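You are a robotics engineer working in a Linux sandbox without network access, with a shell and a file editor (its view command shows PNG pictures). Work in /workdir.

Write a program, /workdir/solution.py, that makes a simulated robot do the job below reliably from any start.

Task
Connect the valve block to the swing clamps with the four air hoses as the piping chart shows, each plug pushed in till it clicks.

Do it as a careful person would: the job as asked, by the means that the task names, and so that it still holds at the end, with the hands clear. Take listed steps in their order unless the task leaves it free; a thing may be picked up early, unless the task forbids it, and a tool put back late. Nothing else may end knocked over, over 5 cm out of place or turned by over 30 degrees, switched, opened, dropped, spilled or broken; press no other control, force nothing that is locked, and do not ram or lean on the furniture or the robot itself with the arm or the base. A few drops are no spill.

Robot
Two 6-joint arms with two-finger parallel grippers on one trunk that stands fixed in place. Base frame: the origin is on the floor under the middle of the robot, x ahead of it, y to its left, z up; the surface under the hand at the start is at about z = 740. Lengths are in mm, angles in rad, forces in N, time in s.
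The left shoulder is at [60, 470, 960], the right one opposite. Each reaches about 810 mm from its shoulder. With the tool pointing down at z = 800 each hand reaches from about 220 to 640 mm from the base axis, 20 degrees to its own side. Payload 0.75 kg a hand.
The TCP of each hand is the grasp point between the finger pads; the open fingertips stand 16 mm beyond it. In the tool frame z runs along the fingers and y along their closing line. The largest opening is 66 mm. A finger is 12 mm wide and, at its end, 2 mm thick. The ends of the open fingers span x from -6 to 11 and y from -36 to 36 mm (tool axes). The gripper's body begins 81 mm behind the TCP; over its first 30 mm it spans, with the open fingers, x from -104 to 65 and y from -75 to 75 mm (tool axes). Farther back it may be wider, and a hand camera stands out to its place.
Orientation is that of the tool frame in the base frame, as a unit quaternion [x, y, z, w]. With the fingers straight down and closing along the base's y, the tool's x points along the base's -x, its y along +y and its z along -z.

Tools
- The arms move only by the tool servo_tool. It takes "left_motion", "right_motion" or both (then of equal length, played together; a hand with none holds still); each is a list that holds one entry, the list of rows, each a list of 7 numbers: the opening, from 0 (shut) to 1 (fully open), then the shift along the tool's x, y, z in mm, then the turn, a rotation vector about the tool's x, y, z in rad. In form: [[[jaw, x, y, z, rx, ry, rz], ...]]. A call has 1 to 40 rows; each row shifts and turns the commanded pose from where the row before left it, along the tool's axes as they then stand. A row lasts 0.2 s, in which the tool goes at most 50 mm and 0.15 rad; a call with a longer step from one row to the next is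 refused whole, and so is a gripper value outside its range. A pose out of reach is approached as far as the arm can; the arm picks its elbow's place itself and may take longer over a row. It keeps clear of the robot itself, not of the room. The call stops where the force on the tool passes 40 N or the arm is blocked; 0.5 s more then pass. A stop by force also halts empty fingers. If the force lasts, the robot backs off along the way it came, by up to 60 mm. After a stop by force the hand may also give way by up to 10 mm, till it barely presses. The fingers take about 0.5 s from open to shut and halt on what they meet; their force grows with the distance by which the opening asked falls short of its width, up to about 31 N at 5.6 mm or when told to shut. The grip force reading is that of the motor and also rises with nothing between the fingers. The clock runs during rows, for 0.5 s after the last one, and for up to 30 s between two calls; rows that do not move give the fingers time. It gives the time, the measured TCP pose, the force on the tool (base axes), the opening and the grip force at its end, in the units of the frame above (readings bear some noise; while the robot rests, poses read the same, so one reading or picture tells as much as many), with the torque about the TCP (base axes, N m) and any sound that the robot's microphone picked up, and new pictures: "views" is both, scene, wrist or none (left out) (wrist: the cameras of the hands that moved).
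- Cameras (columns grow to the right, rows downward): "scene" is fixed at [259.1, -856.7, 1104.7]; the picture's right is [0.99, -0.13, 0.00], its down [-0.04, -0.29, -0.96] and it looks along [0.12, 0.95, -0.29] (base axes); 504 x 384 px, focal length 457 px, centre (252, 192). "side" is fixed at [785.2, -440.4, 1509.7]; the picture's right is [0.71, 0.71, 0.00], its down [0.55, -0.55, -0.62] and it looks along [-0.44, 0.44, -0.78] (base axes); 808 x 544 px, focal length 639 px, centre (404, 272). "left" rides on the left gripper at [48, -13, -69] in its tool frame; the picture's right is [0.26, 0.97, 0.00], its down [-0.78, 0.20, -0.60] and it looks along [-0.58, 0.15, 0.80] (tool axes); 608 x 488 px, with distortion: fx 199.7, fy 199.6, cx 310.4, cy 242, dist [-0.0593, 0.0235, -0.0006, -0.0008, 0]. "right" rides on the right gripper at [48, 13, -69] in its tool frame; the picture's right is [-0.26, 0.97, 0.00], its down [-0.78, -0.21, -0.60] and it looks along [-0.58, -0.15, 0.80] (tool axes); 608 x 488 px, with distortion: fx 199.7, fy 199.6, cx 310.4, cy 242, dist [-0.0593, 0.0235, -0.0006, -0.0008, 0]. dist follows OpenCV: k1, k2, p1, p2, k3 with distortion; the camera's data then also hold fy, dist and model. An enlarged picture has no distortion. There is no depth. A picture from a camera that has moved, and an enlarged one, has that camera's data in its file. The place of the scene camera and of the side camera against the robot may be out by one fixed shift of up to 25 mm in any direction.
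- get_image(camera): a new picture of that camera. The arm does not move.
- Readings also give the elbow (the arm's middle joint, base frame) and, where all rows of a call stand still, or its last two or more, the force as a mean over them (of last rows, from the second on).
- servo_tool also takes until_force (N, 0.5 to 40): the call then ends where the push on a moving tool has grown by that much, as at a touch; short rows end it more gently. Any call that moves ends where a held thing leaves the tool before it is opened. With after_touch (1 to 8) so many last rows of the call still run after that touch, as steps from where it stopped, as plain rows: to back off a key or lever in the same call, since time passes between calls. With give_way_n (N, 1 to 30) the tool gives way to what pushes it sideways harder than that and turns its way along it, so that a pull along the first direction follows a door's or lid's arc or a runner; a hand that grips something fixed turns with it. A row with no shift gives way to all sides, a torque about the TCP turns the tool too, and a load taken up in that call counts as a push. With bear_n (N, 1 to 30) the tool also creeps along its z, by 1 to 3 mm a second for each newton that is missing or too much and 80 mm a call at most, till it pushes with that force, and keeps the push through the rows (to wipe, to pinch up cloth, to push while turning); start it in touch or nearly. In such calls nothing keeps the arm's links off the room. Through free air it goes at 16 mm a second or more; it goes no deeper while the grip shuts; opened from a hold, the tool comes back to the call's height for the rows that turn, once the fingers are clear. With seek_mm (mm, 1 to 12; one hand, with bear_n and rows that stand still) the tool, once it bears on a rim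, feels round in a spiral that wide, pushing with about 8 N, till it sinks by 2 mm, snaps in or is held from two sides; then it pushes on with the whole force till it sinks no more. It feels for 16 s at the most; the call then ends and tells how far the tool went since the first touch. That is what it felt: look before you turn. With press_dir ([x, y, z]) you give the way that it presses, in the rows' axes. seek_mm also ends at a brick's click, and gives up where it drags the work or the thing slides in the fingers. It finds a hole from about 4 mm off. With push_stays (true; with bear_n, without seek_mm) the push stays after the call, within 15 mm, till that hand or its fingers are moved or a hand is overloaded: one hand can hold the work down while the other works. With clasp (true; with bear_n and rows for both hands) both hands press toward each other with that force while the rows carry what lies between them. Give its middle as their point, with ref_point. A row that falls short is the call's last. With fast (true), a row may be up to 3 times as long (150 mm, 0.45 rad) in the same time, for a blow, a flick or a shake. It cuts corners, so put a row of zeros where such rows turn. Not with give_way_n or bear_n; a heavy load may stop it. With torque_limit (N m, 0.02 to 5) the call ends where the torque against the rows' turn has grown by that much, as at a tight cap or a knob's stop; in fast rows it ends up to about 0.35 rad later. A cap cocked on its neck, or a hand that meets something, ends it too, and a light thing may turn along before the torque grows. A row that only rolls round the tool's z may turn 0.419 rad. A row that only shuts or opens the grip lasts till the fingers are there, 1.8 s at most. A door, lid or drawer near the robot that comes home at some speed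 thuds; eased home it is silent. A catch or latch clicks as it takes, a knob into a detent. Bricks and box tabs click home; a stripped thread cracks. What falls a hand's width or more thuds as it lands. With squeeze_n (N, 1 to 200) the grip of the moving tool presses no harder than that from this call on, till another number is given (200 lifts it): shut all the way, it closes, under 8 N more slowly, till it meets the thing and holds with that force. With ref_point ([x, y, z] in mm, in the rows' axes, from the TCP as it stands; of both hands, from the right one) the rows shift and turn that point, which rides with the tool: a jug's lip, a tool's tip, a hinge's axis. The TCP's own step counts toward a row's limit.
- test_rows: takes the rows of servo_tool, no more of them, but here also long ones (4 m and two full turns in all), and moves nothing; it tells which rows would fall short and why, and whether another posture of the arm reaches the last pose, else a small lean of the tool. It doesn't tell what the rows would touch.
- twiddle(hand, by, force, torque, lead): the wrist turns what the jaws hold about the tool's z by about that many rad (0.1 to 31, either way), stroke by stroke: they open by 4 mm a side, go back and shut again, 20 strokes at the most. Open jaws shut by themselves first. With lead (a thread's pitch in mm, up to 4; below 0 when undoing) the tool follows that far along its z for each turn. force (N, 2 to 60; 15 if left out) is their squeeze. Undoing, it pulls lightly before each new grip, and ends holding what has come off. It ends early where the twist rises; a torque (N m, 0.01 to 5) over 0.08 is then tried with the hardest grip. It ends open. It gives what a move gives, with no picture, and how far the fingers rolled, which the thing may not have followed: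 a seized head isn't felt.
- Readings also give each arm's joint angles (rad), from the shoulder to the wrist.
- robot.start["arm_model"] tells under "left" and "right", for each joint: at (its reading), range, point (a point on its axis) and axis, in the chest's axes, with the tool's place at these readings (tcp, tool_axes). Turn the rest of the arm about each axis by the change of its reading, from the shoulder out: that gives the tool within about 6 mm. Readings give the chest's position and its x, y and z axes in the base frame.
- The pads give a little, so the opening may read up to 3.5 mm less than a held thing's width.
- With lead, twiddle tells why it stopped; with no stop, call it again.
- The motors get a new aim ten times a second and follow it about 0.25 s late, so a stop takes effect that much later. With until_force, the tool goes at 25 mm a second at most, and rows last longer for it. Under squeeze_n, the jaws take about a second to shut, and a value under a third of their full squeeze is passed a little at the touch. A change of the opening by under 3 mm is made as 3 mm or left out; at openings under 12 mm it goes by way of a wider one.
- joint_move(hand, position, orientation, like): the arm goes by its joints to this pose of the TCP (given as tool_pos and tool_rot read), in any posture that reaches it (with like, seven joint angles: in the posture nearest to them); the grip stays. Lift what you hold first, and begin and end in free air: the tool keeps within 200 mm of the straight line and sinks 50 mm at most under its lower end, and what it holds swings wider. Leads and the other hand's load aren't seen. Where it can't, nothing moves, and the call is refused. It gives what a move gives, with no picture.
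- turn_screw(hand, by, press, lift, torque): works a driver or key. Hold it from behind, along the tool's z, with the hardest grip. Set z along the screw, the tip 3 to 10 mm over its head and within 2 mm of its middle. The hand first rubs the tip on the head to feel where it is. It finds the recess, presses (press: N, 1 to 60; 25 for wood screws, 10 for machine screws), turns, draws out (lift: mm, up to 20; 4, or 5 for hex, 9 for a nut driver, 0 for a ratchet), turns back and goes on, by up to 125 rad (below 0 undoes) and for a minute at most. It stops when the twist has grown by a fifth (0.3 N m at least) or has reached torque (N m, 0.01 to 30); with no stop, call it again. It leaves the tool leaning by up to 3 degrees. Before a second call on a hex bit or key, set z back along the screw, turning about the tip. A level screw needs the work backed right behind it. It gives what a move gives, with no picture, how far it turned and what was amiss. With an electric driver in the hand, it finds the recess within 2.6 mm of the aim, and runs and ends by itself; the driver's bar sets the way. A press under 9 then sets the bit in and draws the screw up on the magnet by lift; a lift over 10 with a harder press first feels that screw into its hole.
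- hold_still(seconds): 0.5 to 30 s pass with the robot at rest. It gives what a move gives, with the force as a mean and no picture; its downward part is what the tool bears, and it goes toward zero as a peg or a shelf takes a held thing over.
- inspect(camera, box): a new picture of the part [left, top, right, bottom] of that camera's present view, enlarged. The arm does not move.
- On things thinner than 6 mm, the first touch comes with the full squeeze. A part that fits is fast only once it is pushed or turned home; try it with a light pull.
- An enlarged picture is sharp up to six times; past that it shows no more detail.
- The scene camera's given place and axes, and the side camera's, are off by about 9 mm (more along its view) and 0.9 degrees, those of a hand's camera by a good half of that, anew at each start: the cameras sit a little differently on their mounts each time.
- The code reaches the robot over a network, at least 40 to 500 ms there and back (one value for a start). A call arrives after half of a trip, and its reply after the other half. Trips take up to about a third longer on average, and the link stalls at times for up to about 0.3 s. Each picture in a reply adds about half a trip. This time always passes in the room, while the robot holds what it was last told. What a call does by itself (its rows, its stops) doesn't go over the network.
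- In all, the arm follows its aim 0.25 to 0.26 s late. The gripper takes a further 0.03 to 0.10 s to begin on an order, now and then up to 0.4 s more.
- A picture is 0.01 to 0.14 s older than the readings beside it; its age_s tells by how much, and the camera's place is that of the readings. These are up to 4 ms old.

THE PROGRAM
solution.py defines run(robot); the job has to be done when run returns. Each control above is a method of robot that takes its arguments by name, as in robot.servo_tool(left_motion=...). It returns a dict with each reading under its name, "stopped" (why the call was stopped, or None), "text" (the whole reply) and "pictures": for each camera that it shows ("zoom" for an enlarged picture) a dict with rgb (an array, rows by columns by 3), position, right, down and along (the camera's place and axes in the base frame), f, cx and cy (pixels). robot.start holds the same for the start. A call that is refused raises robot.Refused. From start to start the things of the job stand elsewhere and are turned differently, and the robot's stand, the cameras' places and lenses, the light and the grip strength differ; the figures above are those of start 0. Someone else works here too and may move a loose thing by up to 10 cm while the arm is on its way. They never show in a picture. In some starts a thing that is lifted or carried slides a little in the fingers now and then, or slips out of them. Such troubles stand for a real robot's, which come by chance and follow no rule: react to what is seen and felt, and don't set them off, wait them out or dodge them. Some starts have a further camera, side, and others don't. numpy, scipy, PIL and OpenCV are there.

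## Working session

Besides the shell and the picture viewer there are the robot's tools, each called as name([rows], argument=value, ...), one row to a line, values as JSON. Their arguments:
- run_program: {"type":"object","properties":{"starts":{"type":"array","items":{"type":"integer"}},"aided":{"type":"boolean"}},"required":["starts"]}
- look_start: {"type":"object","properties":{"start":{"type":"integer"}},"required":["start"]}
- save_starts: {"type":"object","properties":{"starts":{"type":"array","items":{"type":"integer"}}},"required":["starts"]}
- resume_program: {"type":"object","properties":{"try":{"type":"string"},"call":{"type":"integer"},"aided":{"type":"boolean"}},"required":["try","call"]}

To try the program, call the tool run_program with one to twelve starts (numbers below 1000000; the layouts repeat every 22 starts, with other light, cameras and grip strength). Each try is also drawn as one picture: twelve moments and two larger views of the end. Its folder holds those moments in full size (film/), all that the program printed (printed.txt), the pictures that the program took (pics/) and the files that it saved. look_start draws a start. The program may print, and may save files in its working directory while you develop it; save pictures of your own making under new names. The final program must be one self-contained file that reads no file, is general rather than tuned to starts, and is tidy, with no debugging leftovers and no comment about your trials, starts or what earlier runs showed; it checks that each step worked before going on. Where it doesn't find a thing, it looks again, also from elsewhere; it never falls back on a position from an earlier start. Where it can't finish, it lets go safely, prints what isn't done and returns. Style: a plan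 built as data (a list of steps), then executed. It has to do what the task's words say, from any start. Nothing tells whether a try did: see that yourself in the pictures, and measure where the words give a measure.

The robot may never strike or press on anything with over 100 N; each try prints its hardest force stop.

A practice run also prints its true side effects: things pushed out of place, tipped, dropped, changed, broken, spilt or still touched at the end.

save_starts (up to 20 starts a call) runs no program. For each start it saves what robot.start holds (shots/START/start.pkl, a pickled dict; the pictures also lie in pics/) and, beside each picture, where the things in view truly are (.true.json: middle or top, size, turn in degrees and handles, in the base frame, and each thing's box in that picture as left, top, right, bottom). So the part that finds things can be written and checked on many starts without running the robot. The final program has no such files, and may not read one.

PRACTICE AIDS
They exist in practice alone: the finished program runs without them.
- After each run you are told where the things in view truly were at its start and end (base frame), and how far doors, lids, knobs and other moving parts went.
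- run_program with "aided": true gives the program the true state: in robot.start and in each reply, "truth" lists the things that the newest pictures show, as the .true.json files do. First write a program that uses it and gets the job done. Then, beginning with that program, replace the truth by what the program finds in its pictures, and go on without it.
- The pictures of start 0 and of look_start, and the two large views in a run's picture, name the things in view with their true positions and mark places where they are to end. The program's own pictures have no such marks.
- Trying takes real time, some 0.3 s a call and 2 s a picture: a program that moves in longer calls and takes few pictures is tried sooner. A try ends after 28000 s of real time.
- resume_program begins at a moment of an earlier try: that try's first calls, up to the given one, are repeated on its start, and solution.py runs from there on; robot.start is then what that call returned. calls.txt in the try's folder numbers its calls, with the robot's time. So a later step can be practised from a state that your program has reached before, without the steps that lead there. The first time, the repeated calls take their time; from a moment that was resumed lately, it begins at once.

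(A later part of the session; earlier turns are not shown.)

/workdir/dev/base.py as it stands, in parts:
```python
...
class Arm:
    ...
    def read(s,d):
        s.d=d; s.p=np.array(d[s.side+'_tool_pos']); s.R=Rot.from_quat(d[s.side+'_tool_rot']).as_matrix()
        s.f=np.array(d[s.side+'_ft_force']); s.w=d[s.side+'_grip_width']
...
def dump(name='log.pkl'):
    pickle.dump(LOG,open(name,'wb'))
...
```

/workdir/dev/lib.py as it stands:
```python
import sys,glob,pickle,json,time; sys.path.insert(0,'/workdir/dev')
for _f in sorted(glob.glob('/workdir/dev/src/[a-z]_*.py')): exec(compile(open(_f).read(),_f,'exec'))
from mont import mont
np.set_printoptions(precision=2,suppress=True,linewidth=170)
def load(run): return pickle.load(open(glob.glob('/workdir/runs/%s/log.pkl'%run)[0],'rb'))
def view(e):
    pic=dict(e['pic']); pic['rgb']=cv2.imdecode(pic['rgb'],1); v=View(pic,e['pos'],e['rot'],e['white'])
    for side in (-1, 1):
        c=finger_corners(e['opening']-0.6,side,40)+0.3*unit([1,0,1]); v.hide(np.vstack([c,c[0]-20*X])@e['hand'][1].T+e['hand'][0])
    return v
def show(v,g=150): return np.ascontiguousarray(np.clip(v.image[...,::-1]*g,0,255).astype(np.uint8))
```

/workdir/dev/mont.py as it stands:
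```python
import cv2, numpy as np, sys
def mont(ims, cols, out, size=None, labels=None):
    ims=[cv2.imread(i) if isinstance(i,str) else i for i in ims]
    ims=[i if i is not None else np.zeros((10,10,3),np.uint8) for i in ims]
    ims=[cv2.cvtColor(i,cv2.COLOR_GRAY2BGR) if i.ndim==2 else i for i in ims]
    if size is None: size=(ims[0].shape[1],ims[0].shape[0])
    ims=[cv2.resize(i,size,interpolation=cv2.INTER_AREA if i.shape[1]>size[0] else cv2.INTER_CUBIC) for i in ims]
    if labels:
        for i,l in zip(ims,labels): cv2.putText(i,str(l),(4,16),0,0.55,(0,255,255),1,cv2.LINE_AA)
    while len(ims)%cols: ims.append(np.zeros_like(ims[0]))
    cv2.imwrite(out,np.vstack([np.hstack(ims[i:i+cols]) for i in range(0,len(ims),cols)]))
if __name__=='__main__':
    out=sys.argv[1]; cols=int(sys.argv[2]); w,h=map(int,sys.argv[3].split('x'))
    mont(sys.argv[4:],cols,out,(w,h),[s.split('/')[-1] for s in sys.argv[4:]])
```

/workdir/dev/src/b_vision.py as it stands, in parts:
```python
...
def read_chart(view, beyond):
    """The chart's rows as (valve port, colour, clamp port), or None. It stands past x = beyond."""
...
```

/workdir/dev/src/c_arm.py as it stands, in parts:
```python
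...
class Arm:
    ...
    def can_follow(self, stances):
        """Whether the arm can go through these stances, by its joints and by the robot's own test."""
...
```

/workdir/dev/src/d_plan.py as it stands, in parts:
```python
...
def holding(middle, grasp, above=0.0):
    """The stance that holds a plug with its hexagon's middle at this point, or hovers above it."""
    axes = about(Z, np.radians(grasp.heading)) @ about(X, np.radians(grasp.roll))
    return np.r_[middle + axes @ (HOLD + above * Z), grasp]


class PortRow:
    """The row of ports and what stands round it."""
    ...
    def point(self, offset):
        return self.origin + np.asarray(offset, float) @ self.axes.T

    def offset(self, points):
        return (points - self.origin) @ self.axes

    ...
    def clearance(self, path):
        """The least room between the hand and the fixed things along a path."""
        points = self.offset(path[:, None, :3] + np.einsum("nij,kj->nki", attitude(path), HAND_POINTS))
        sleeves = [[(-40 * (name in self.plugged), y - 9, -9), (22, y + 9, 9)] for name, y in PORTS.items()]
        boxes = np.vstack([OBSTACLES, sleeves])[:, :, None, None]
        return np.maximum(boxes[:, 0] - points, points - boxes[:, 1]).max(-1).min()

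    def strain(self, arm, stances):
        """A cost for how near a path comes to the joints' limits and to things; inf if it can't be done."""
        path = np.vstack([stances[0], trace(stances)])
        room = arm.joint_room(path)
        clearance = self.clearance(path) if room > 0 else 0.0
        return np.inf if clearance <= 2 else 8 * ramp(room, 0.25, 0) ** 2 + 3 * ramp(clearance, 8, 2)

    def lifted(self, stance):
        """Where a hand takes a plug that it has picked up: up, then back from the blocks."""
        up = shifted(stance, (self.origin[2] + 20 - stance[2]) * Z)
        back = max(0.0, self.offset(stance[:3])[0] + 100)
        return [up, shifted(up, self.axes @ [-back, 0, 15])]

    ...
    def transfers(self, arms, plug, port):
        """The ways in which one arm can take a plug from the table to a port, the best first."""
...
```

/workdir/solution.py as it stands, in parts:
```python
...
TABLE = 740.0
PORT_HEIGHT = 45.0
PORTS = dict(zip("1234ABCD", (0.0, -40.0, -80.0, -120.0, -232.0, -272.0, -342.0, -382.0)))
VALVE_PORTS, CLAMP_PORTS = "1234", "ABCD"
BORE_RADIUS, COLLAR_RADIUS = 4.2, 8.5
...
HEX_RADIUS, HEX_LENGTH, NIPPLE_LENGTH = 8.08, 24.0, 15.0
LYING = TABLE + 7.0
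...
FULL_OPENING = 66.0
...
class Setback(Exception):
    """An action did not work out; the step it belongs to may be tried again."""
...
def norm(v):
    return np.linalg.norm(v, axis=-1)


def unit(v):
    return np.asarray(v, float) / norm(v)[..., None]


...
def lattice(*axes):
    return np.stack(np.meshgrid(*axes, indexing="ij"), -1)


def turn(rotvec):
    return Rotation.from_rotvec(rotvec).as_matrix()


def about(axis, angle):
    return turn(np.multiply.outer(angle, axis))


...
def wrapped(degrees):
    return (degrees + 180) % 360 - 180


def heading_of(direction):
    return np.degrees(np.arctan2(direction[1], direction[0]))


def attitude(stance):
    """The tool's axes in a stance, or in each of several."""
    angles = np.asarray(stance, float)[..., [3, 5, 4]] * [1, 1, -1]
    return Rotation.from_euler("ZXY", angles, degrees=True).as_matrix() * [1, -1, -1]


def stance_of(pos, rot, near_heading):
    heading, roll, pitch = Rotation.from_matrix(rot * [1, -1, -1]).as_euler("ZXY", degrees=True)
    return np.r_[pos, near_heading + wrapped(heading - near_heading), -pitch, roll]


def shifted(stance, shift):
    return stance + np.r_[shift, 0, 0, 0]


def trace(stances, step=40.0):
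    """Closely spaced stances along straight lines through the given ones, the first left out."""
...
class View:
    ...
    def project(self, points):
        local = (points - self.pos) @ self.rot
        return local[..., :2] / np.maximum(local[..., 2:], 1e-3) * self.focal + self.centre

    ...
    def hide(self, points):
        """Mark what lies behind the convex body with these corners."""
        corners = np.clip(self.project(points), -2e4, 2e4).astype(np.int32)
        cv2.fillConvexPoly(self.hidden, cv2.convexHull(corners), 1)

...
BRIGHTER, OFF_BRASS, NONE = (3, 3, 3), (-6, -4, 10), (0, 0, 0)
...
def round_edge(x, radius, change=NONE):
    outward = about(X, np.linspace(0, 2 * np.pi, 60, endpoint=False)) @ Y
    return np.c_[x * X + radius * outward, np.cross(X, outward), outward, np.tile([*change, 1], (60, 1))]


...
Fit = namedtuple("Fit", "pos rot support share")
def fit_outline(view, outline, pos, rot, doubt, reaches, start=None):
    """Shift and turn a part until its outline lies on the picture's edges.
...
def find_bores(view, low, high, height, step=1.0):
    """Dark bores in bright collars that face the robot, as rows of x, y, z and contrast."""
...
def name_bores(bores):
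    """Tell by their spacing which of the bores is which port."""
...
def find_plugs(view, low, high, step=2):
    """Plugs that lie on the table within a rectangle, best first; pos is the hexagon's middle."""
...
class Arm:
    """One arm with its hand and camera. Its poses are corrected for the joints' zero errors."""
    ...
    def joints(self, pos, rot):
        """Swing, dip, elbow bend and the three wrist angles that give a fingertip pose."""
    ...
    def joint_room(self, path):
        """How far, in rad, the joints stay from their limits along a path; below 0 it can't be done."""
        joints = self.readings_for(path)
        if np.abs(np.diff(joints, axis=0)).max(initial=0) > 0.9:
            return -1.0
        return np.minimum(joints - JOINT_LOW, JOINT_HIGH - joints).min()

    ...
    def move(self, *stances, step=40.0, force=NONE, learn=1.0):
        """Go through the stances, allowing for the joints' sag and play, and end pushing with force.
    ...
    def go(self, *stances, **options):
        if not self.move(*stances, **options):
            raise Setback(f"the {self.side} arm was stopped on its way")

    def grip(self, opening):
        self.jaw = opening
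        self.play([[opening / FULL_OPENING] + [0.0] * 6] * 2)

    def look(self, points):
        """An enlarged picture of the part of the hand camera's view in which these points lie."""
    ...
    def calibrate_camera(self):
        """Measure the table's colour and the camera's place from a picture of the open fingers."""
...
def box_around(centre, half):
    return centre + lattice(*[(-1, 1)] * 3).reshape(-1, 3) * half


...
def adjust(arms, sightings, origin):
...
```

```bash
cd /workdir; cat > dev/src/e_job.py <<'E'
# ---------------------------------------------------------------- the job

# Stances to look from. Those for the ports are given for the left arm, from the middle of its four ports.
SEARCH_VIEWS = [(330, 180, 890, 10, 45, 0), (340, 0, 900, 0, 45, 0), (400, 150, 950, 10, 50, 0), (280, 250, 880, 10, 45, 0)]
PORT_VIEWS = [(-90, 30, 70, 0, 35, 0), (-120, -20, 80, 45, 35, -20), (-130, 70, 80, 30, 25, -20),
              (-200, 80, 170, 10, 55, -10), (-110, 40, 130, 20, 35, 15), (-130, 100, 80, -10, 40, -20)]
TABLE_VIEWS = [(-210, 130, 185, 10, 28, 0), (-90, 150, 185, 10, 25, 0), (-210, -20, 150, 10, 20, 0), (-230, 240, 150, 10, 10, 0)]
CHART_VIEWS = [(-130, 70, 165, 5, 70, 0), (-170, 70, 200, 0, 78, 0), (-110, 0, 220, 10, 75, 0), (-180, 150, 150, 0, 70, 0)]
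PICK_OPENING, RELEASE_OPENING = 24.0, 26.0
HELD_WIDTHS = (11.0, 15.8)
SEARCH_PATTERN = [(0, 0), (0, 0), (0, 1.8), (0, -1.8), (1.8, 0), (-1.8, 0), (0, 3.2), (0, -3.2)]


class Job:
    def __init__(self, robot):
        self.arms = [Arm(robot, "left"), Arm(robot, "right")]
        self.row, self.colours, self.parked = None, {}, set()

    # ---- getting about

    def route_to(self, arm, goal):
        """Stances that lead to the goal, straight or by way of a higher place; None if there are none."""
        here = arm.stance
        height = max(here[2], goal[2], 900)
        over = np.r_[(here[:2] + goal[:2]) / 2, height, 70 * arm.sign, 15, 0]
        rest = np.array([340, 250 * arm.sign, 980, 70 * arm.sign, 10, 0])
        up = shifted(here, (height - here[2]) * Z)
        for route in ([goal], [over, goal], [up, over, goal], [up, rest, goal]):
            clear = self.row is None or self.row.clearance(trace([here, *route])) > 0
            if clear and arm.can_follow(route):
                return route
        return None

    def visit(self, arm, stance):
        """Go to a stance, turned aside as far as the wrist needs. Tells whether that could be done."""
        for aside in (0, 15, 30, 45):
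            goal = stance + [0, 0, 0, aside * arm.sign, 0, 0]
            route = arm.joint_room(goal[None]) > 0.03 and self.route_to(arm, goal)
            if route:
                arm.go(*route)
                return True
        return False

    def park(self, arm):
        if arm not in self.parked:
            if not self.visit(arm, np.array([330, 430 * arm.sign, 1000, 60 * arm.sign, 10, 0])):
                raise Setback(f"the {arm.side} arm finds no way back")
            self.parked.add(arm)

    def use(self, arm):
        """Get the other arm out of the way."""
        self.park(self.arms[arm.sign > 0])
        self.parked.discard(arm)

    def tour(self, arm, views):
        """Take the hand to each of the views in turn, yielding at those that it reaches."""
        self.use(arm)
        middle = np.zeros(3) if self.row is None else self.row.point((-60 if arm.sign > 0 else -307) * Y)
        for view in views:
            if self.visit(arm, shifted(np.multiply(view, [1, arm.sign] * 3), middle)):
                yield middle

    def let_go(self, arm):
        """Open the fingers and draw the hand away; a plug that is held free is laid down first."""
        self.parked.discard(arm)
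        if arm.jaw == 0 and arm.opening > 4 and self.row.offset(arm.pos)[0] < -32:
            back = self.row.lifted(arm.stance)[1]
            down = np.r_[back[:2], LYING + 6, back[3:]]
            if self.row.strain(arm, [back, down]) < np.inf:
                arm.move(back, down)
        if arm.jaw < PICK_OPENING:
            arm.grip(RELEASE_OPENING)
        arm.move(shifted(arm.stance, 20 * Z - 8 * arm.rot[:, 2]), step=10)
        arm.move(shifted(arm.stance, max(0.0, TABLE + 125 - arm.pos[2]) * Z - 30 * X))

    def recover(self):
        for arm in self.arms:
            if arm not in self.parked and self.row is not None:
                self.let_go(arm)

    # ---- looking round

    def see_ports(self, arm, low, high, step):
        view = arm.look(lattice(*zip(low, high), [TABLE + PORT_HEIGHT]))
        return view, name_bores(find_bores(view, low, high, TABLE + PORT_HEIGHT, step))

    def measure_cameras(self):
        for arm in self.arms:
            self.parked.discard(arm)
            arm.go(np.array([350, 300 * arm.sign, 1000, 80 * arm.sign, 5, 0]))
        for arm in self.arms:
            views = [(340, y, 950, 10, 25, 0) for y in (260, 180, 100, 330)]
            if not any(arm.calibrate_camera() > 0.7 for _ in self.tour(arm, views)):
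                raise Setback(f"the {arm.side} camera does not make out its fingers")

    def find_ports(self):
        """Find the row of ports, and from several views of it the errors of both arms' joints."""
        self.row = None
        for arm, view in itertools.product(self.arms[::-1], SEARCH_VIEWS):
            for _ in self.tour(arm, [view]):
                named = self.see_ports(arm, (arm.pos[0] + 40, arm.pos[1] - 240), (arm.pos[0] + 290, arm.pos[1] + 240), 1.0)[1]
                if named:
                    self.row = PortRow(np.mean([bore - PORTS[name] * Y for name, bore in named.items()], 0))
            if self.row:
                break
        else:
            raise Setback("the ports are not in sight")
        sightings = []
        for arm in self.arms[::-1]:
            for middle in self.tour(arm, PORT_VIEWS):
                tag('ports') #DBG
                view, named = self.see_ports(arm, middle[:2] - [50, 130], middle[:2] + [50, 130], 0.5)
                note(arm.side, 'ports', ''.join(named), arm.stance) #DBG
                if named:
                    sightings.append((arm, arm.reading, list(named), unit(list(named.values()) - view.pos) @ arm.rot))
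            if sum(sighting[0] is arm for sighting in sightings) < 2:
                raise Setback(f"the {arm.side} camera sees too little of the ports")
        self.row = adjust(self.arms, sightings, self.row.origin)
        note('row', self.row.origin, self.row.heading, [np.degrees(a.zero_error) for a in self.arms]) #DBG

    def study_chart(self):
        for arm in self.arms[::-1]:
            for _ in self.tour(arm, CHART_VIEWS):
                tag('chart') #DBG
                view = arm.look(self.row.point(lattice([200], [-520, 140], [0, 260])))
                rows = read_chart(view, self.row.origin[0] + 70)
                note('chart', rows) #DBG
                if rows:
                    self.colours = {port: colour for valve, colour, clamp in rows for port in (valve, clamp)}
                    return
        raise Setback("the chart can't be read")

    def loose_plugs(self, arm, middle, half, step=2):
        """The plugs that the hand's camera sees lying on the table round a point."""
        view = arm.look(box_around(np.r_[middle[:2], LYING], [*half, 0]))
        for name in self.row.plugged:
            view.hide(box_around(self.row.port(name, 14), [22, 13, 13]))
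        return view, find_plugs(view, middle[:2] - half, middle[:2] + half, step)

    def find_plug(self, port):
        """The loose plug that is to go into a port: of the right colour and, of two, the nearer."""
        colour, side = self.colours[port], 1 if port in VALVE_PORTS else -1
        both_loose = all(self.colours[name] != colour for name in self.row.plugged)
        doubtful = []
        for arm in self.arms[::side]:
            if arm.jaw < FULL_OPENING:
                arm.grip(FULL_OPENING)
            for _ in self.tour(arm, TABLE_VIEWS):
                middle = np.r_[self.row.origin[0] - 110, arm.pos[1]]
                tag('over') #DBG
                plugs = [plug for plug in self.loose_plugs(arm, middle, np.array([190, 240]))[1] if plug.colour == colour]
                note('over', [(p.pos[:2], round(p.heading), round(p.score, 2)) for p in plugs]) #DBG
                plugs.sort(key=lambda plug: -side * plug.pos[1])
                for plug in plugs:
                    if plug.score > 0.55 and not (both_loose and side * (self.row.offset(plug.pos)[1] + 170) < 0):
                        return plug
                doubtful += plugs
        if not doubtful:
            raise Setback(f"no loose {colour} plug is in sight")
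        return max(doubtful, key=lambda plug: plug.score)

    # ---- handling a plug

    def pick(self, arm, plug, grasp):
        """Home in on a plug and take it. Gives its expected pose in the hand."""
        if arm.jaw != PICK_OPENING:
            arm.grip(PICK_OPENING)
        for above in PICK_HEIGHTS:
            arm.go(holding(plug.pos, grasp, above), step=max(above / 2, 8))
            tag('pick%d' % above) #DBG
            view, near = self.loose_plugs(arm, plug.pos, np.full(2, 30 + above / 4), 1)
            near = [other for other in near if other.colour == plug.colour and norm(other.pos - plug.pos) < 10 + above / 4]
            if above == PICK_HEIGHTS[0]:
                if not near or abs(wrapped(near[0].heading - plug.heading)) > 25:
                    raise Setback(f"the {plug.colour} plug is no longer where it was")
                plug = near[0]
            axes = about(Z, np.radians(plug.heading))
            fit = fit_outline(view, plug_outline, plug.pos + axes[:, 0] * HEX_LENGTH / 2, axes, [4, 4, 5, 0.15, 0.1, 0.15],
                              [16, 12, 8, 6, 4, 3, 3])
            note('pick', above, plug.pos, round(plug.heading), 'near', [round(p.score, 2) for p in near], 'fit', fit.pos - fit.rot[:, 0] * 12, round(heading_of(fit.rot[:, 0])), 'share %.2f' % fit.share, 'err', arm.stance - holding(plug.pos, grasp, above)); drawn(view, plug_outline, fit) #DBG
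            if fit.share > 0.3:
                plug = plug._replace(pos=fit.pos - fit.rot[:, 0] * HEX_LENGTH / 2, heading=heading_of(fit.rot[:, 0]))
            elif above != PICK_HEIGHTS[0] and not near:
                raise Setback(f"the {plug.colour} plug is no longer where it was")
            grasp = grasp._replace(heading=grasp.heading + wrapped(plug.heading - grasp.heading))
        arm.move(holding(plug.pos, grasp, 4), step=4)
        arm.move(holding(plug.pos, grasp), step=4, force=-1.5 * Z, learn=0)
        note('down', arm.stance - holding(plug.pos, grasp)); tag('down'); arm.look(box_around(plug.pos, 25)) #DBG
        arm.grip(0.0)
        note('width', arm.opening) #DBG
        if not HELD_WIDTHS[0] < arm.opening < HELD_WIDTHS[1]:
            arm.grip(PICK_OPENING)
            raise Setback(f"the fingers did not close on the {plug.colour} plug alone")
        axes = attitude(np.r_[0, 0, 0, 0, grasp.pitch, 0]).T
        return Fit(axes @ (HEX_LENGTH / 2 * X - HOLD), axes, 0, 0)

    def see_held(self, arm, view, held):
        """Where the plug sits in the hand."""
        if not HELD_WIDTHS[0] < arm.opening < HELD_WIDTHS[1]:
            raise Setback("the plug has slipped out of the fingers")
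        pos, rot = arm.pos + arm.rot @ held.pos, arm.rot @ held.rot
        fit = max((fit_outline(view, plug_outline, pos, rot @ about(X, np.radians(roll)), [5, 3, 3, 0.3, 0.15, 0.1],
                               [30, 20, 12, 8, 6, 4, 3, 3]) for roll in (0, 20, 40)), key=lambda fit: fit.support)
        drawn(view, plug_outline, fit) #DBG
        held = fit._replace(pos=(fit.pos - arm.pos) @ arm.rot, rot=arm.rot.T @ fit.rot)
        note('held', held.pos, 'pitch %.1f yaw %.1f' % (np.degrees(np.arctan2(held.rot[2, 0], held.rot[0, 0])), np.degrees(held.rot[1, 0])), 'share %.2f' % fit.share, 'w', arm.opening) #DBG
        return held

    def see_bore(self, view, expected):
        """Where the mouth of the bore lies that is expected at this point."""
        bores = find_bores(view, expected[:2] - 17, expected[:2] + 17, expected[2], 0.5)
        if not len(bores):
            note('no bore') #DBG
            return None
        bore, doubt = bores[bores[:, 3].argmax(), :3], [8, 8, 8, 1e-4, 0.03, 0.03]
        inner = round_edge(-0.4, BORE_RADIUS, BRIGHTER)
        both = np.vstack([inner, round_edge(0, COLLAR_RADIUS)])
        fit = fit_outline(view, lambda eye: inner, bore, self.row.axes, doubt, [12, 8, 5, 3, 3])
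        fit = fit_outline(view, lambda eye: both, bore, self.row.axes, doubt, [5, 3, 3], start=fit)
        note('bore', fit.pos, fit.pos - expected, 'share %.2f' % fit.share); drawn(view, lambda eye: both, fit) #DBG
        return fit.pos if fit.share > 0.3 else None

    def insert(self, arm, port, held, nominal):
        """Steer the held plug into its port and push it home."""
        bore, axis = self.row.port(port), self.row.axes[:, 0]

        def tip():
            return (arm.pos + arm.rot @ (held.pos + NIPPLE_LENGTH * held.rot[:, 0]) - bore) @ self.row.axes

        def aimed(offset):
            rot = attitude(nominal)
            rot = turn(np.cross(rot @ held.rot[:, 0], axis)) @ rot
            return stance_of(bore + self.row.axes @ offset - rot @ (held.pos + NIPPLE_LENGTH * held.rot[:, 0]), rot, nominal[3])

        def measure():
            nonlocal held, bore
            shoulder = arm.pos + arm.rot @ held.pos
            tag('insert') #DBG
            view = arm.look(np.vstack([box_around(shoulder - 8 * axis, 16), box_around(bore, 14)]))
            held = self.see_held(arm, view, held)
            seen = self.see_bore(view, bore)
            bore = bore if seen is None else seen
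            note('tip', tip()) #DBG

        measure()
        for gap in STAND_OFFS[1:-1]:
            arm.go(aimed(-gap * X), step=gap / 2)
            measure()
        for miss in SEARCH_PATTERN:
            arm.go(aimed(-STAND_OFFS[-1] * X), step=2, learn=0.5)
            measure()
            for depth in (-4, -2.5, -1):
                arm.go(aimed([depth, *miss]), step=1, learn=0.3)
                note(' at', depth, tip()) #DBG
            for depth in (2, 4):
                arm.move(aimed([depth, *miss]), step=1, force=depth * axis, learn=0)
                note(' in', depth, tip()) #DBG
            if tip()[0] > 2:
                break
            arm.go(aimed([-4, *tip()[1:]]), step=1, learn=0)
        else:
            raise Setback(f"the plug does not find its way into port {port}")
        clicked = False
        for force in (7, 11, 15, 18, 21, 24, 28):
            free = arm.move(aimed(tip() + X), step=1, force=force * axis, learn=0)
            note(' push', force, tip(), arm.heard, free) #DBG
            clicked = "snap" in arm.heard or "click" in arm.heard
            if clicked or not free:
                break
        arm.move(arm.stance, step=1, force=2 * axis, learn=0)
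        note(' relax', tip()) #DBG
        depth = tip()[0]
        arm.move(aimed(tip() - X), step=1, force=-5 * axis, learn=0)
        note(' pull', tip()) #DBG
        fast = depth - tip()[0] < 3
        arm.move(aimed([depth, *tip()[1:]]), step=1, learn=0)
        note(' relax', tip()); tag('seated'); self.see_held(arm, arm.look(box_around(bore - 10 * axis, 20)), held) #DBG
        if not (clicked and fast):
            arm.move(aimed(-20 * X), step=3, learn=0)
            raise Setback(f"the plug does not click home in port {port}")

    def connect(self, port):
        if port in self.row.plugged:
            return
        note('=====', port, self.colours[port]) #DBG
        plug = self.find_plug(port)
        for transfer in self.row.transfers(self.arms, plug, port)[:12]:
            arm = transfer.arm
            self.use(arm)
            way = self.route_to(arm, holding(plug.pos, transfer.grasp, PICK_HEIGHTS[0]))
            note('transfer', arm.side, '%.1f' % transfer.cost, transfer.grasp, transfer.route[-1], bool(way)) #DBG
            if way and arm.can_follow([*way, holding(plug.pos, transfer.grasp), *transfer.route]):
                break
        else:
            raise Setback(f"the {plug.colour} plug lies out of reach")
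        arm.go(*way)
        held = self.pick(arm, plug, transfer.grasp)
        arm.go(*self.row.lifted(arm.stance), step=20)
        arm.go(*transfer.route[2:-1], step=30)
        self.insert(arm, port, held, transfer.route[-1])
        self.row.plugged.add(port)
        self.let_go(arm)
        note('DONE', port) #DBG

    def stand_clear(self):
        for arm in self.arms:
            self.park(arm)


Step = namedtuple("Step", "aim action tries vital")


def carry_out(step, job):
    """Try a step until it works, letting go after each setback. Tells whether it worked."""
    for _ in range(step.tries):
        try:
            step.action()
            return True
        except Setback as setback:
            print(f"{step.aim}: {setback}")
            note('SETBACK', step.aim, setback) #DBG
            job.recover()
    return False


def run(robot):
    job = Job(robot)
    connections = [Step(f"connect port {port}", partial(job.connect, port), 2, False)
                   for port in VALVE_PORTS[::-1] + CLAMP_PORTS]
    plan = [Step("measure the cameras", job.measure_cameras, 2, True),
            Step("find the ports", job.find_ports, 2, True),
            Step("read the chart", job.study_chart, 2, True),
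            *connections]
    for step in plan:
        if not carry_out(step, job) and step.vital:
            break
    carry_out(Step("stand clear", job.stand_clear, 2, False), job)
    missing = [port for port in PORTS if job.row is None or port not in job.row.plugged]
    print("Not connected: port " + ", ".join(missing) if missing else "All four hoses are connected.")
E
cat > dev/shim.py <<'E'


# ======== development shim
import pickle, time, traceback
np.set_printoptions(precision=1, suppress=True, linewidth=220, legacy='1.25')
LOG=[]; TAG=['']; DBG=open('dbg.txt','w'); CLOCK=[0,0]
def tag(t): TAG[0]=t
def note(*a): print('[%d c%d p%d]'%(CLOCK[0],CLOCK[1],len(LOG)-1),*a,file=DBG,flush=True)
def drawn(view,outline,fit):
    e=outline((view.pos-fit.pos)@fit.rot); LOG[view.n].setdefault('marks',[]).append(view.project(e[:,:3]@fit.rot.T+fit.pos))
_look=Arm.look
def _look2(self,points):
    v=_look(self,points)
    pic=dict(self.robot.last['pictures']['zoom']); pic['rgb']=cv2.imencode('.jpg',pic['rgb'],[1,97,cv2.IMWRITE_JPEG_SAMPLING_FACTOR,cv2.IMWRITE_JPEG_SAMPLING_FACTOR_444])[1]
    v.n=len(LOG)
    LOG.append(dict(tag=TAG[0],side=self.side,pic=pic,pos=v.pos,rot=v.rot,white=self.white,reading=self.reading,zero=self.zero_error.copy(),mount=self.mount,opening=self.opening,hand=(self.pos,self.rot),call=CLOCK[1]))
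    return v
Arm.look=_look2
class Spy:
    def __init__(s,r): s.r=r; s.start=r.start; s.Refused=r.Refused
    def __getattr__(s,n):
        def f(**k):
            s.last=d=getattr(s.r,n)(**k); CLOCK[0]=d.get('t',CLOCK[0]) or CLOCK[0]; CLOCK[1]+=1
            if d.get('stopped') or d.get('heard'): note('   !!',d.get('stopped'),d.get('heard'))
            if n=='test_rows' and 'every row is in reach' not in d: note('   test:',d['text'][:230].replace('\n',' '))
            return d
        return f
_run=run
def run(robot):
    try: _run(Spy(robot))
    except Exception: note(traceback.format_exc()); raise
    finally: pickle.dump(LOG,open('log.pkl','wb'))
E
cat > dev/build.sh <<'E'
#!/bin/bash
cd /workdir
join() { for f in dev/src/[a-z]_*.py; do cat $f; echo; echo; done | python3 -c "import sys,re; print(re.sub(r'\n{4,}','\n\n\n',sys.stdin.read()).rstrip())"; }
if [ "$1" = final ]; then join | grep -v '#DBG' > solution.py; else { join; cat dev/shim.py $1; } > solution.py; fi
python3 -m py_compile solution.py && wc -l solution.py
E
chmod +x dev/build.sh; dev/build.sh
```

```text
1035 solution.py
```

run_program(starts=[0])

```text
start 0: the program ran to its end; ended at 970 s after 544 calls; force stops 0; side effects: none; picture: runs/022_start0/film.png
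truly, at the start (base frame, mm): red air hose middle [419.0, -2.0, 743.0]; red hose plug middle [458.0, 240.0, 747.0], turned 63.0 degrees; red hose plug middle [381.0, -244.0, 747.0], turned 33.0 degrees; blue air hose middle [336.0, -2.0, 745.0]; blue hose plug middle [371.0, 239.0, 747.0], turned 44.0 degrees; blue hose plug middle [281.0, -242.0, 747.0], turned -95.0 degrees; yellow air hose middle [452.0, -127.0, 744.0]; yellow hose plug middle [410.0, 114.0, 747.0], turned -71.0 degrees; yellow hose plug middle [475.0, -371.0, 747.0], turned 70.0 degrees; green air hose middle [310.0, -125.0, 743.0]; green hose plug middle [306.0, 118.0, 747.0], turned -174.0 degrees; green hose plug middle [317.0, -368.0, 747.0], turned 158.0 degrees
truly, at the end (base frame, mm): red air hose middle [377.0, -53.0, 762.0]; red hose plug middle [485.0, 85.0, 785.0], turned -125.0 degrees; red hose plug middle [485.0, -190.0, 785.0], turned 53.0 degrees; blue air hose middle [363.0, -57.0, 763.0]; blue hose plug middle [485.0, 45.0, 785.0], turned -52.0 degrees; blue hose plug middle [485.0, -150.0, 785.0], turned -51.0 degrees; yellow air hose middle [382.0, -146.0, 762.0]; yellow hose plug middle [485.0, 5.0, 785.0], turned 90.0 degrees; yellow hose plug middle [485.0, -300.0, 785.0], turned 81.0 degrees; green air hose middle [292.0, -195.0, 755.0]; green hose plug middle [316.0, -73.0, 749.0], turned -74.0 degrees; green hose plug middle [485.0, -260.0, 785.0], turned -89.0 degrees
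connect port 4: the plug does not click home in port 4
connect port 4: the plug does not click home in port 4
connect port 3: the plug does not click home in port 3
Not connected: port 4
```

```bash
cd /workdir; cut -c1-210 runs/022_start0/dbg.txt | sed -n 12,140p
```

```text
[46 c50 p13] row [489.2  80.9 784.4] -0.8123141521661625 [array([-1.8,  0.2, -0.3,  3.3, -0.1,  2.4]), array([ 0.6, -1. ,  1.4, -0.9,  0.3, -1.6])]
[53 c55 p14] chart [('1', 'red', 'B'), ('2', 'blue', 'A'), ('3', 'yellow', 'D'), ('4', 'green', 'C')]
[53 c55 p14] ===== 4 green
[59 c60 p15] over [(array([301.2, 113.5]), 84, 0.94)]
[59 c61 p15] transfer left 0.6 Grasp(heading=84.0, pitch=30, roll=0) [474.5 -40.2 780.6  -0.8  30.  -20. ] True
[65 c66 p16] pick 70.0 [300.7 113.  747. ] 84 near [0.99] fit [301.  113.3 744.9] 85 share 0.80 err [-1.2 -0.7 -0.8 -0.5 -0.3  0.1]
[66 c68 p17] pick 28.0 [301.  113.3 744.9] 85 near [0.99] fit [301.1 113.3 745. ] 85 share 0.89 err [ 0.3 -0.5  0.   0.3  0.1  0.1]
[68 c70 p18] pick 10.0 [301.1 113.3 745. ] 85 near [0.99] fit [301.2 113.6 745. ] 86 share 0.86 err [ 0.1 -0.  -0.1  0.4  0.1 -0. ]
[71 c72 p18] down [-0.3  0.9  0.5  0.1  0.3  0. ]
[72 c74 p19] width 14.4
[78 c77 p20] held [14.1  0.1  3.8] pitch 29.5 yaw -0.2 share 0.93 w 14.3
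[78 c77 p20] bore [489.5 -40.7 783. ] [ 2.  -1.6 -1.4] share 0.95
[78 c77 p20] tip [-61.    2.    5.7]
[79 c79 p21] held [14.1  0.1  3.9] pitch 29.7 yaw -0.1 share 0.92 w 14.3
[79 c79 p21] bore [487.6 -40.3 784.2] [-1.9  0.4  1.2] share 0.67
[79 c79 p21] tip [-22.9   0.8  -4. ]
[81 c81 p22] held [14.2  0.   3.7] pitch 29.7 yaw -0.3 share 0.82 w 14.3
[81 c81 p22] bore [482.  -33.3 796.3] [-5.7  7.  12.1] share 0.60
[81 c81 p22] tip [ -3.5  -5.8 -12.9]
[85 c83 p23] held [14.2  0.   3.6] pitch 29.5 yaw -0.3 share 0.83 w 14.3
[85 c83 p23] bore [482.  -33.2 797.6] [0.1 0.1 1.3] share 0.62
[85 c83 p23] tip [-5.4 -1.9 -3.1]
[87 c84 p23]  at -4 [-5.8 -1.1 -2.1]
[89 c85 p23]  at -2.5 [-3.4 -0.4  0.6]
[93 c86 p23]  at -1 [-0.1 -2.7  3.9]
[96 c87 p23]  in 2 [8.9 4.7 2.6]
[98 c88 p23]  in 4 [12.3  5.2  4.5]
[106 c89 p23]  push 7 [24.4 12.3  5.7]  True
[113 c90 p23]  push 11 [24.5 11.8  6.5]  True
[117 c91 p23]  push 15 [24.8 11.   7. ]  True
[120 c92 p23]  push 18 [24.9 11.   7. ]  True
[123 c93 p23]    !! stopped in row 15 (left hand): the arm was blocked; the commanded pose is now the measured one None
[123 c93 p23]  push 21 [24.3  9.7  7. ]  False
[126 c94 p23]  relax [24.4 10.9  6.4]
[134 c95 p23]  pull [ 4.4 -0.2 -0.7]
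[141 c96 p23]  relax [20.6 -2.2 -1.1]
[141 c97 p24] held [14.2 -0.1  3. ] pitch 28.3 yaw -0.6 share 0.80 w 14.3
[146 c98 p24] SETBACK connect port 4 the plug does not click home in port 4
[152 c102 p24] ===== 4 green
[155 c106 p25] over [(array([397.2, -30.7]), -8, 0.93)]
[158 c109 p25] transfer right 0.0 Grasp(heading=-8.0, pitch=30, roll=0) [474.6 -38.9 780.4  -0.8  30.    0. ] True
[164 c114 p26] pick 70.0 [391.7 -27.2 747. ] -12 near [0.92] fit [390.9 -26.7 751.2] -10 share 0.77 err [ 6.8 -4.5 -2.4 -0.3 -0.3 -0.3]
[166 c116 p27] pick 28.0 [390.9 -26.7 751.2] -10 near [0.9] fit [391.4 -26.3 750.9] -10 share 0.86 err [ 1.1  2.5  1.   0.4 -0.   0.1]
[167 c118 p28] pick 10.0 [391.4 -26.3 750.9] -10 near [0.9] fit [391.6 -26.1 750.6] -10 share 0.95 err [-1.5 -0.9 -3.2 -0.2  0.  -0.2]
[171 c120 p28] down [-1.1  1.7  0.5  0.2 -0.1  0. ]
[172 c122 p29] width 14.3
[175 c125 p30] held [16.5  0.1  4.3] pitch 29.6 yaw 0.6 share 0.87 w 14.3
[175 c125 p30] no bore
[175 c125 p30] tip [-59.   -1.1   1.9]
[177 c127 p31] held [16.5  0.1  4.2] pitch 29.8 yaw 0.8 share 0.88 w 14.3
[177 c127 p31] bore [487.9 -34.9 785.5] [0.3 4.2 1.1] share 0.95
[177 c127 p31] tip [-26.3  -4.4  -0.8]
[179 c129 p32] held [16.5  0.1  4.4] pitch 29.7 yaw 0.9 share 0.90 w 14.3
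[179 c129 p32] bore [487.3 -34.6 786.5] [-0.5  0.3  1. ] share 0.91
[179 c129 p32] tip [-6.5  0.9 -0.7]
[180 c131 p33] held [16.6  0.1  4. ] pitch 29.6 yaw 0.8 share 0.90 w 14.3
[180 c131 p33] bore [486.9 -34.7 786.3] [-0.5 -0.1 -0.1] share 0.87
[180 c131 p33] tip [-5.7  0.2  0.8]
[182 c132 p33]  at -4 [-4.6  1.   0.4]
[183 c133 p33]  at -2.5 [-2.1 -0.3 -0.1]
[184 c134 p33]  at -1 [-1.6 -0.8 -0.3]
[187 c135 p33]  in 2 [ 1.8 -0.1  1.2]
[190 c136 p33]  in 4 [ 1.9 -0.   0.9]
[198 c139 p34] held [16.7  0.   3.7] pitch 28.5 yaw 0.5 share 0.92 w 14.3
[198 c139 p34] bore [487.2 -34.6 786.5] [0.4 0.1 0.2] share 0.95
[198 c139 p34] tip [-6.9 -2.2 -1.8]
[202 c140 p34]  at -4 [-4.4  0.1  1.5]
[203 c141 p34]  at -2.5 [-2.   0.5  1. ]
[205 c142 p34]  at -1 [-0.8  0.4  0.8]
[208 c143 p34]  in 2 [ 2.3 -0.3  1.7]
[210 c144 p34]  in 4 [ 3.8 -0.1  1.2]
[214 c145 p34]  push 7 [ 4.8 -0.5  1.5]  True
[218 c146 p34]  push 11 [ 8.4 -0.7  1.7]  True
[222 c147 p34]  push 15 [ 9.7 -1.   2.5]  True
[225 c148 p34]  push 18 [10.  -0.9  2.3]  True
[228 c149 p34]  push 21 [10.9 -1.1  2.1]  True
[231 c150 p34]    !! stopped in row 9 (right hand): the arm was blocked; the commanded pose is now the measured one None
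[231 c150 p34]  push 24 [11.  -0.1  2.4]  False
[233 c151 p34]  relax [11.  -0.1  2.4]
[240 c152 p34]  pull [7.2 0.3 1.7]
[247 c153 p34]  relax [ 7.9  0.4 -1. ]
[247 c154 p35] held [16.5  0.1  1.8] pitch 23.9 yaw 0.9 share 0.95 w 14.2
[251 c155 p35] SETBACK connect port 4 the plug does not click home in port 4
[257 c159 p35] ===== 3 yellow
[262 c164 p36] over [(array([407.2, 106.9]), 108, 0.96)]
[262 c165 p36] transfer left 3.8 Grasp(heading=108.0, pitch=20, roll=-10) [475.1   0.4 780.5  -0.8  20.  -10. ] True
[269 c170 p37] pick 70.0 [406.7 107.4 747. ] 108 near [1.0, 0.25] fit [407.4 107.8 745.8] 108 share 0.84 err [-0.4 -1.4 -2.1  0.1 -0.1  0.1]
[271 c172 p38] pick 28.0 [407.4 107.8 745.8] 108 near [1.0, 0.26] fit [407.7 108.  745.7] 108 share 0.73 err [-1.6 -0.2  2.8  0.2  0.   0. ]
[272 c174 p39] pick 10.0 [407.7 108.  745.7] 108 near [1.0] fit [407.9 108.2 745.8] 108 share 0.77 err [ 1.2 -1.3  0.4  0.3 -0.2 -0.2]
[275 c176 p39] down [-0.2  0.   2.  -0.1  0.2 -0. ]
[277 c178 p40] width 14.2
[283 c181 p41] held [15.7  0.1  1.6] pitch 19.0 yaw -1.5 share 0.71 w 14.2
[283 c181 p41] bore [489.8  -1.1 784.4] [ 1.7 -2.1  0. ] share 0.97
[283 c181 p41] tip [-58.9   5.9   2.7]
[285 c183 p42] held [14.5  0.1  3.2] pitch 23.5 yaw -0.4 share 0.85 w 14.2
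[285 c183 p42] bore [486.    1.8 790.4] [-3.8  2.9  5.9] share 0.70
[285 c183 p42] tip [-21.4  -2.8 -10.2]
[287 c185 p43] held [14.6  0.   3. ] pitch 23.0 yaw -0.5 share 0.91 w 14.2
[287 c185 p43] bore [485.8   2.4 792. ] [-0.2  0.6  1.6] share 0.66
[287 c185 p43] tip [-9.1 -3.4 -3.4]
[289 c187 p44] held [14.7  0.   2.9] pitch 22.8 yaw -0.5 share 0.89 w 14.2
[289 c187 p44] no bore
[289 c187 p44] tip [-4.3  3.2 -1.3]
[293 c188 p44]  at -4 [-4.5 -0.8  2.5]
[296 c189 p44]  at -2.5 [-2.2 -1.6  1.4]
[297 c190 p44]  at -1 [-0.3  0.   1. ]
[300 c191 p44]  in 2 [ 2.9  1.4 -0.4]
[302 c192 p44]  in 4 [ 3.1  0.2 -0.7]
[306 c193 p44]  push 7 [ 3.3 -1.  -0.6]  True
[310 c194 p44]  push 11 [ 3.5 -1.5 -0.7]  True
[314 c195 p44]  push 15 [ 5.1 -1.2 -0.7]  True
[317 c196 p44]  push 18 [ 5.2 -1.6 -0.7]  True
[321 c197 p44]  push 21 [ 5.4 -1.7 -0.8]  True
[323 c198 p44]    !! stopped in row 6 (left hand): the arm was blocked; the commanded pose is now the measured one None
[323 c198 p44]  push 24 [ 4.7 -2.2 -0.8]  False
[325 c199 p44]  relax [ 4.8 -3.  -1. ]
[333 c200 p44]  pull [-12.5 -12.5  -5. ]
[339 c201 p44]  relax [  4.6 -10.5  -8.8]
[339 c202 p45] held [12.9  0.1  2.4] pitch 21.7 yaw -0.1 share 0.77 w 12.5
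[343 c203 p45] SETBACK connect port 3 the plug does not click home in port 3
[349 c207 p45] ===== 3 yellow
[352 c211 p46] over [(array([379.2,  29.1]), 44, 0.99), (array([369.2,  15.1]), -120, 0.25)]
[355 c214 p46] transfer right 0.8 Grasp(heading=44.0, pitch=25, roll=0) [475.1   1.8 780.5  -0.8  25.   10. ] True
[361 c219 p47] pick 70.0 [376.7  32.6 747. ] 40 near [1.0, 0.28] fit [375.8  31.6 750.8] 41 share 0.93 err [ 2.1 -4.1 -2.3  0.  -0.3 -0.1]
[363 c221 p48] pick 28.0 [375.8  31.6 750.8] 41 near [0.99, 0.3] fit [376.2  31.8 751.9] 41 share 0.79 err [ 0.6 -1.8  3.2  0.3 -0.1  0.2]
[365 c223 p49] pick 10.0 [376.2  31.8 751.9] 41 near [0.98] fit [376.5  31.9 752.1] 41 share 0.93 err [ 1.2 -0.6 -0.2 -0.2  0.1  0.1]
[368 c225 p49] down [-0.4 -0.7 -0.6  0.3 -0.  -0.3]
[369 c227 p50] width 14.3
[374 c230 p51] held [16.2 -0.1  3.5] pitch 29.0 yaw 0.2 share 0.78 w 14.3
```

View /workdir/runs/022_start0/film.png

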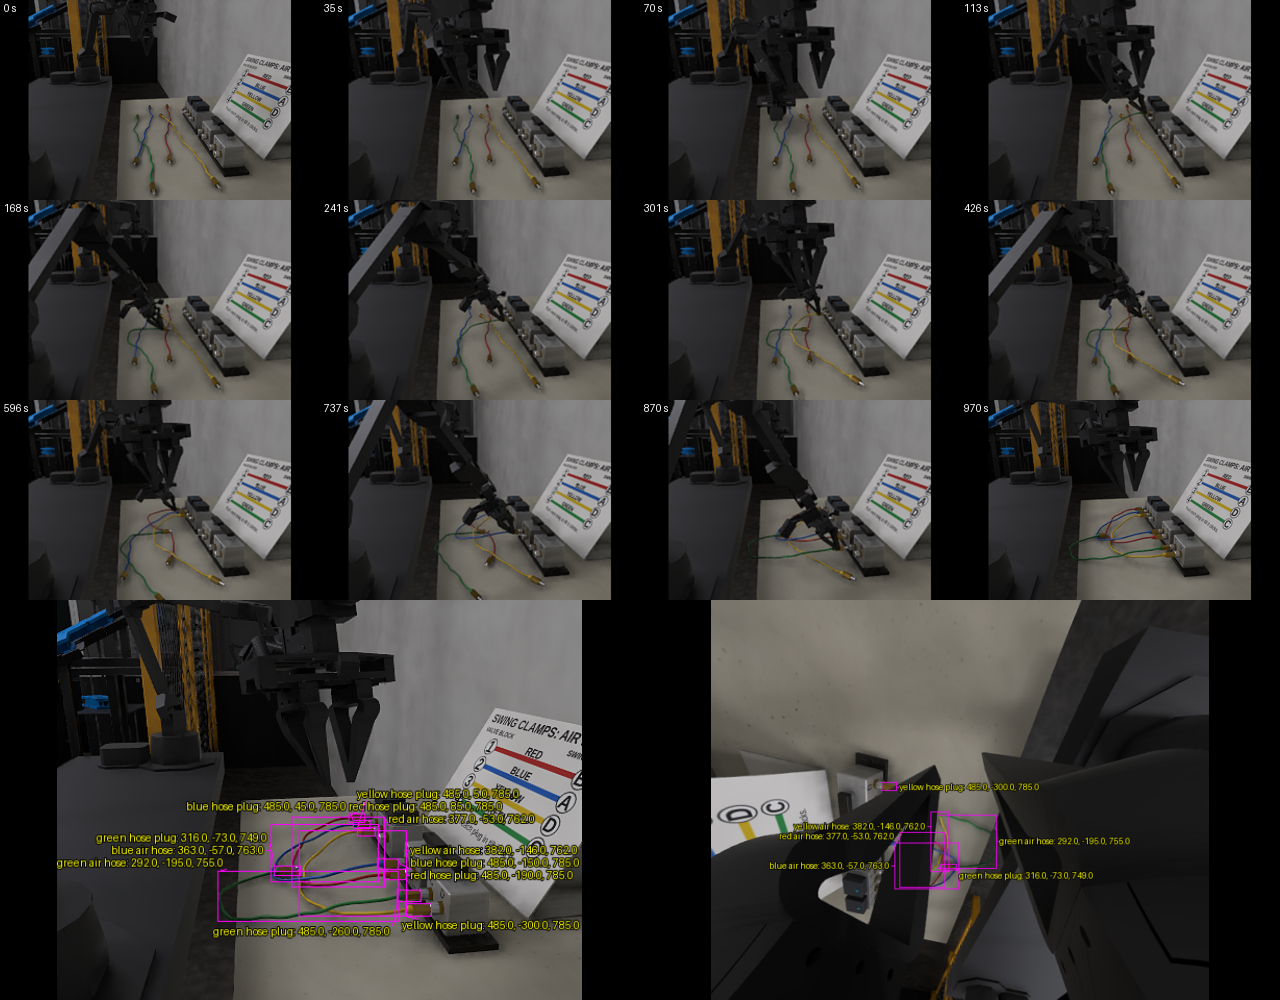

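```bash
cd /workdir; cat > dev/show.py <<'E'
# show.py run idx... : montage of logged pictures with marks
exec(open('/workdir/dev/lib.py').read())
args=sys.argv[1:]; cols=3; size=(430,345); marks=True
if args[0].startswith('-c'): cols=int(args.pop(0)[2:]); size=(1290//cols,1035//cols)
if args[0]=='-n': args.pop(0); marks=False
ims=[];labs=[]
for a in args:
    if '_' in a: L=load(a); name=a.split('start')[-1]; continue
    r=[int(x) for x in a.split('-')]
    for i in range(r[0],r[-1]+1):
        e=L[i]; im=show(view(e),170)
        for m in e.get('marks',[]) if marks else []:
            for p in m: cv2.circle(im,tuple(np.clip(p*8,-1e5,1e5).astype(int).tolist()),8,(255,0,255),-1,cv2.LINE_AA,3)
        ims.append(im); labs.append('%s:%d %s %s'%(name,i,e['tag'],e['side'][0]))
mont(ims,cols,'/workdir/v/a.png',size,labs)
E
python3 dev/show.py 022_start0 20-22 41-43 30 34 35
```

```text
(no output)
```

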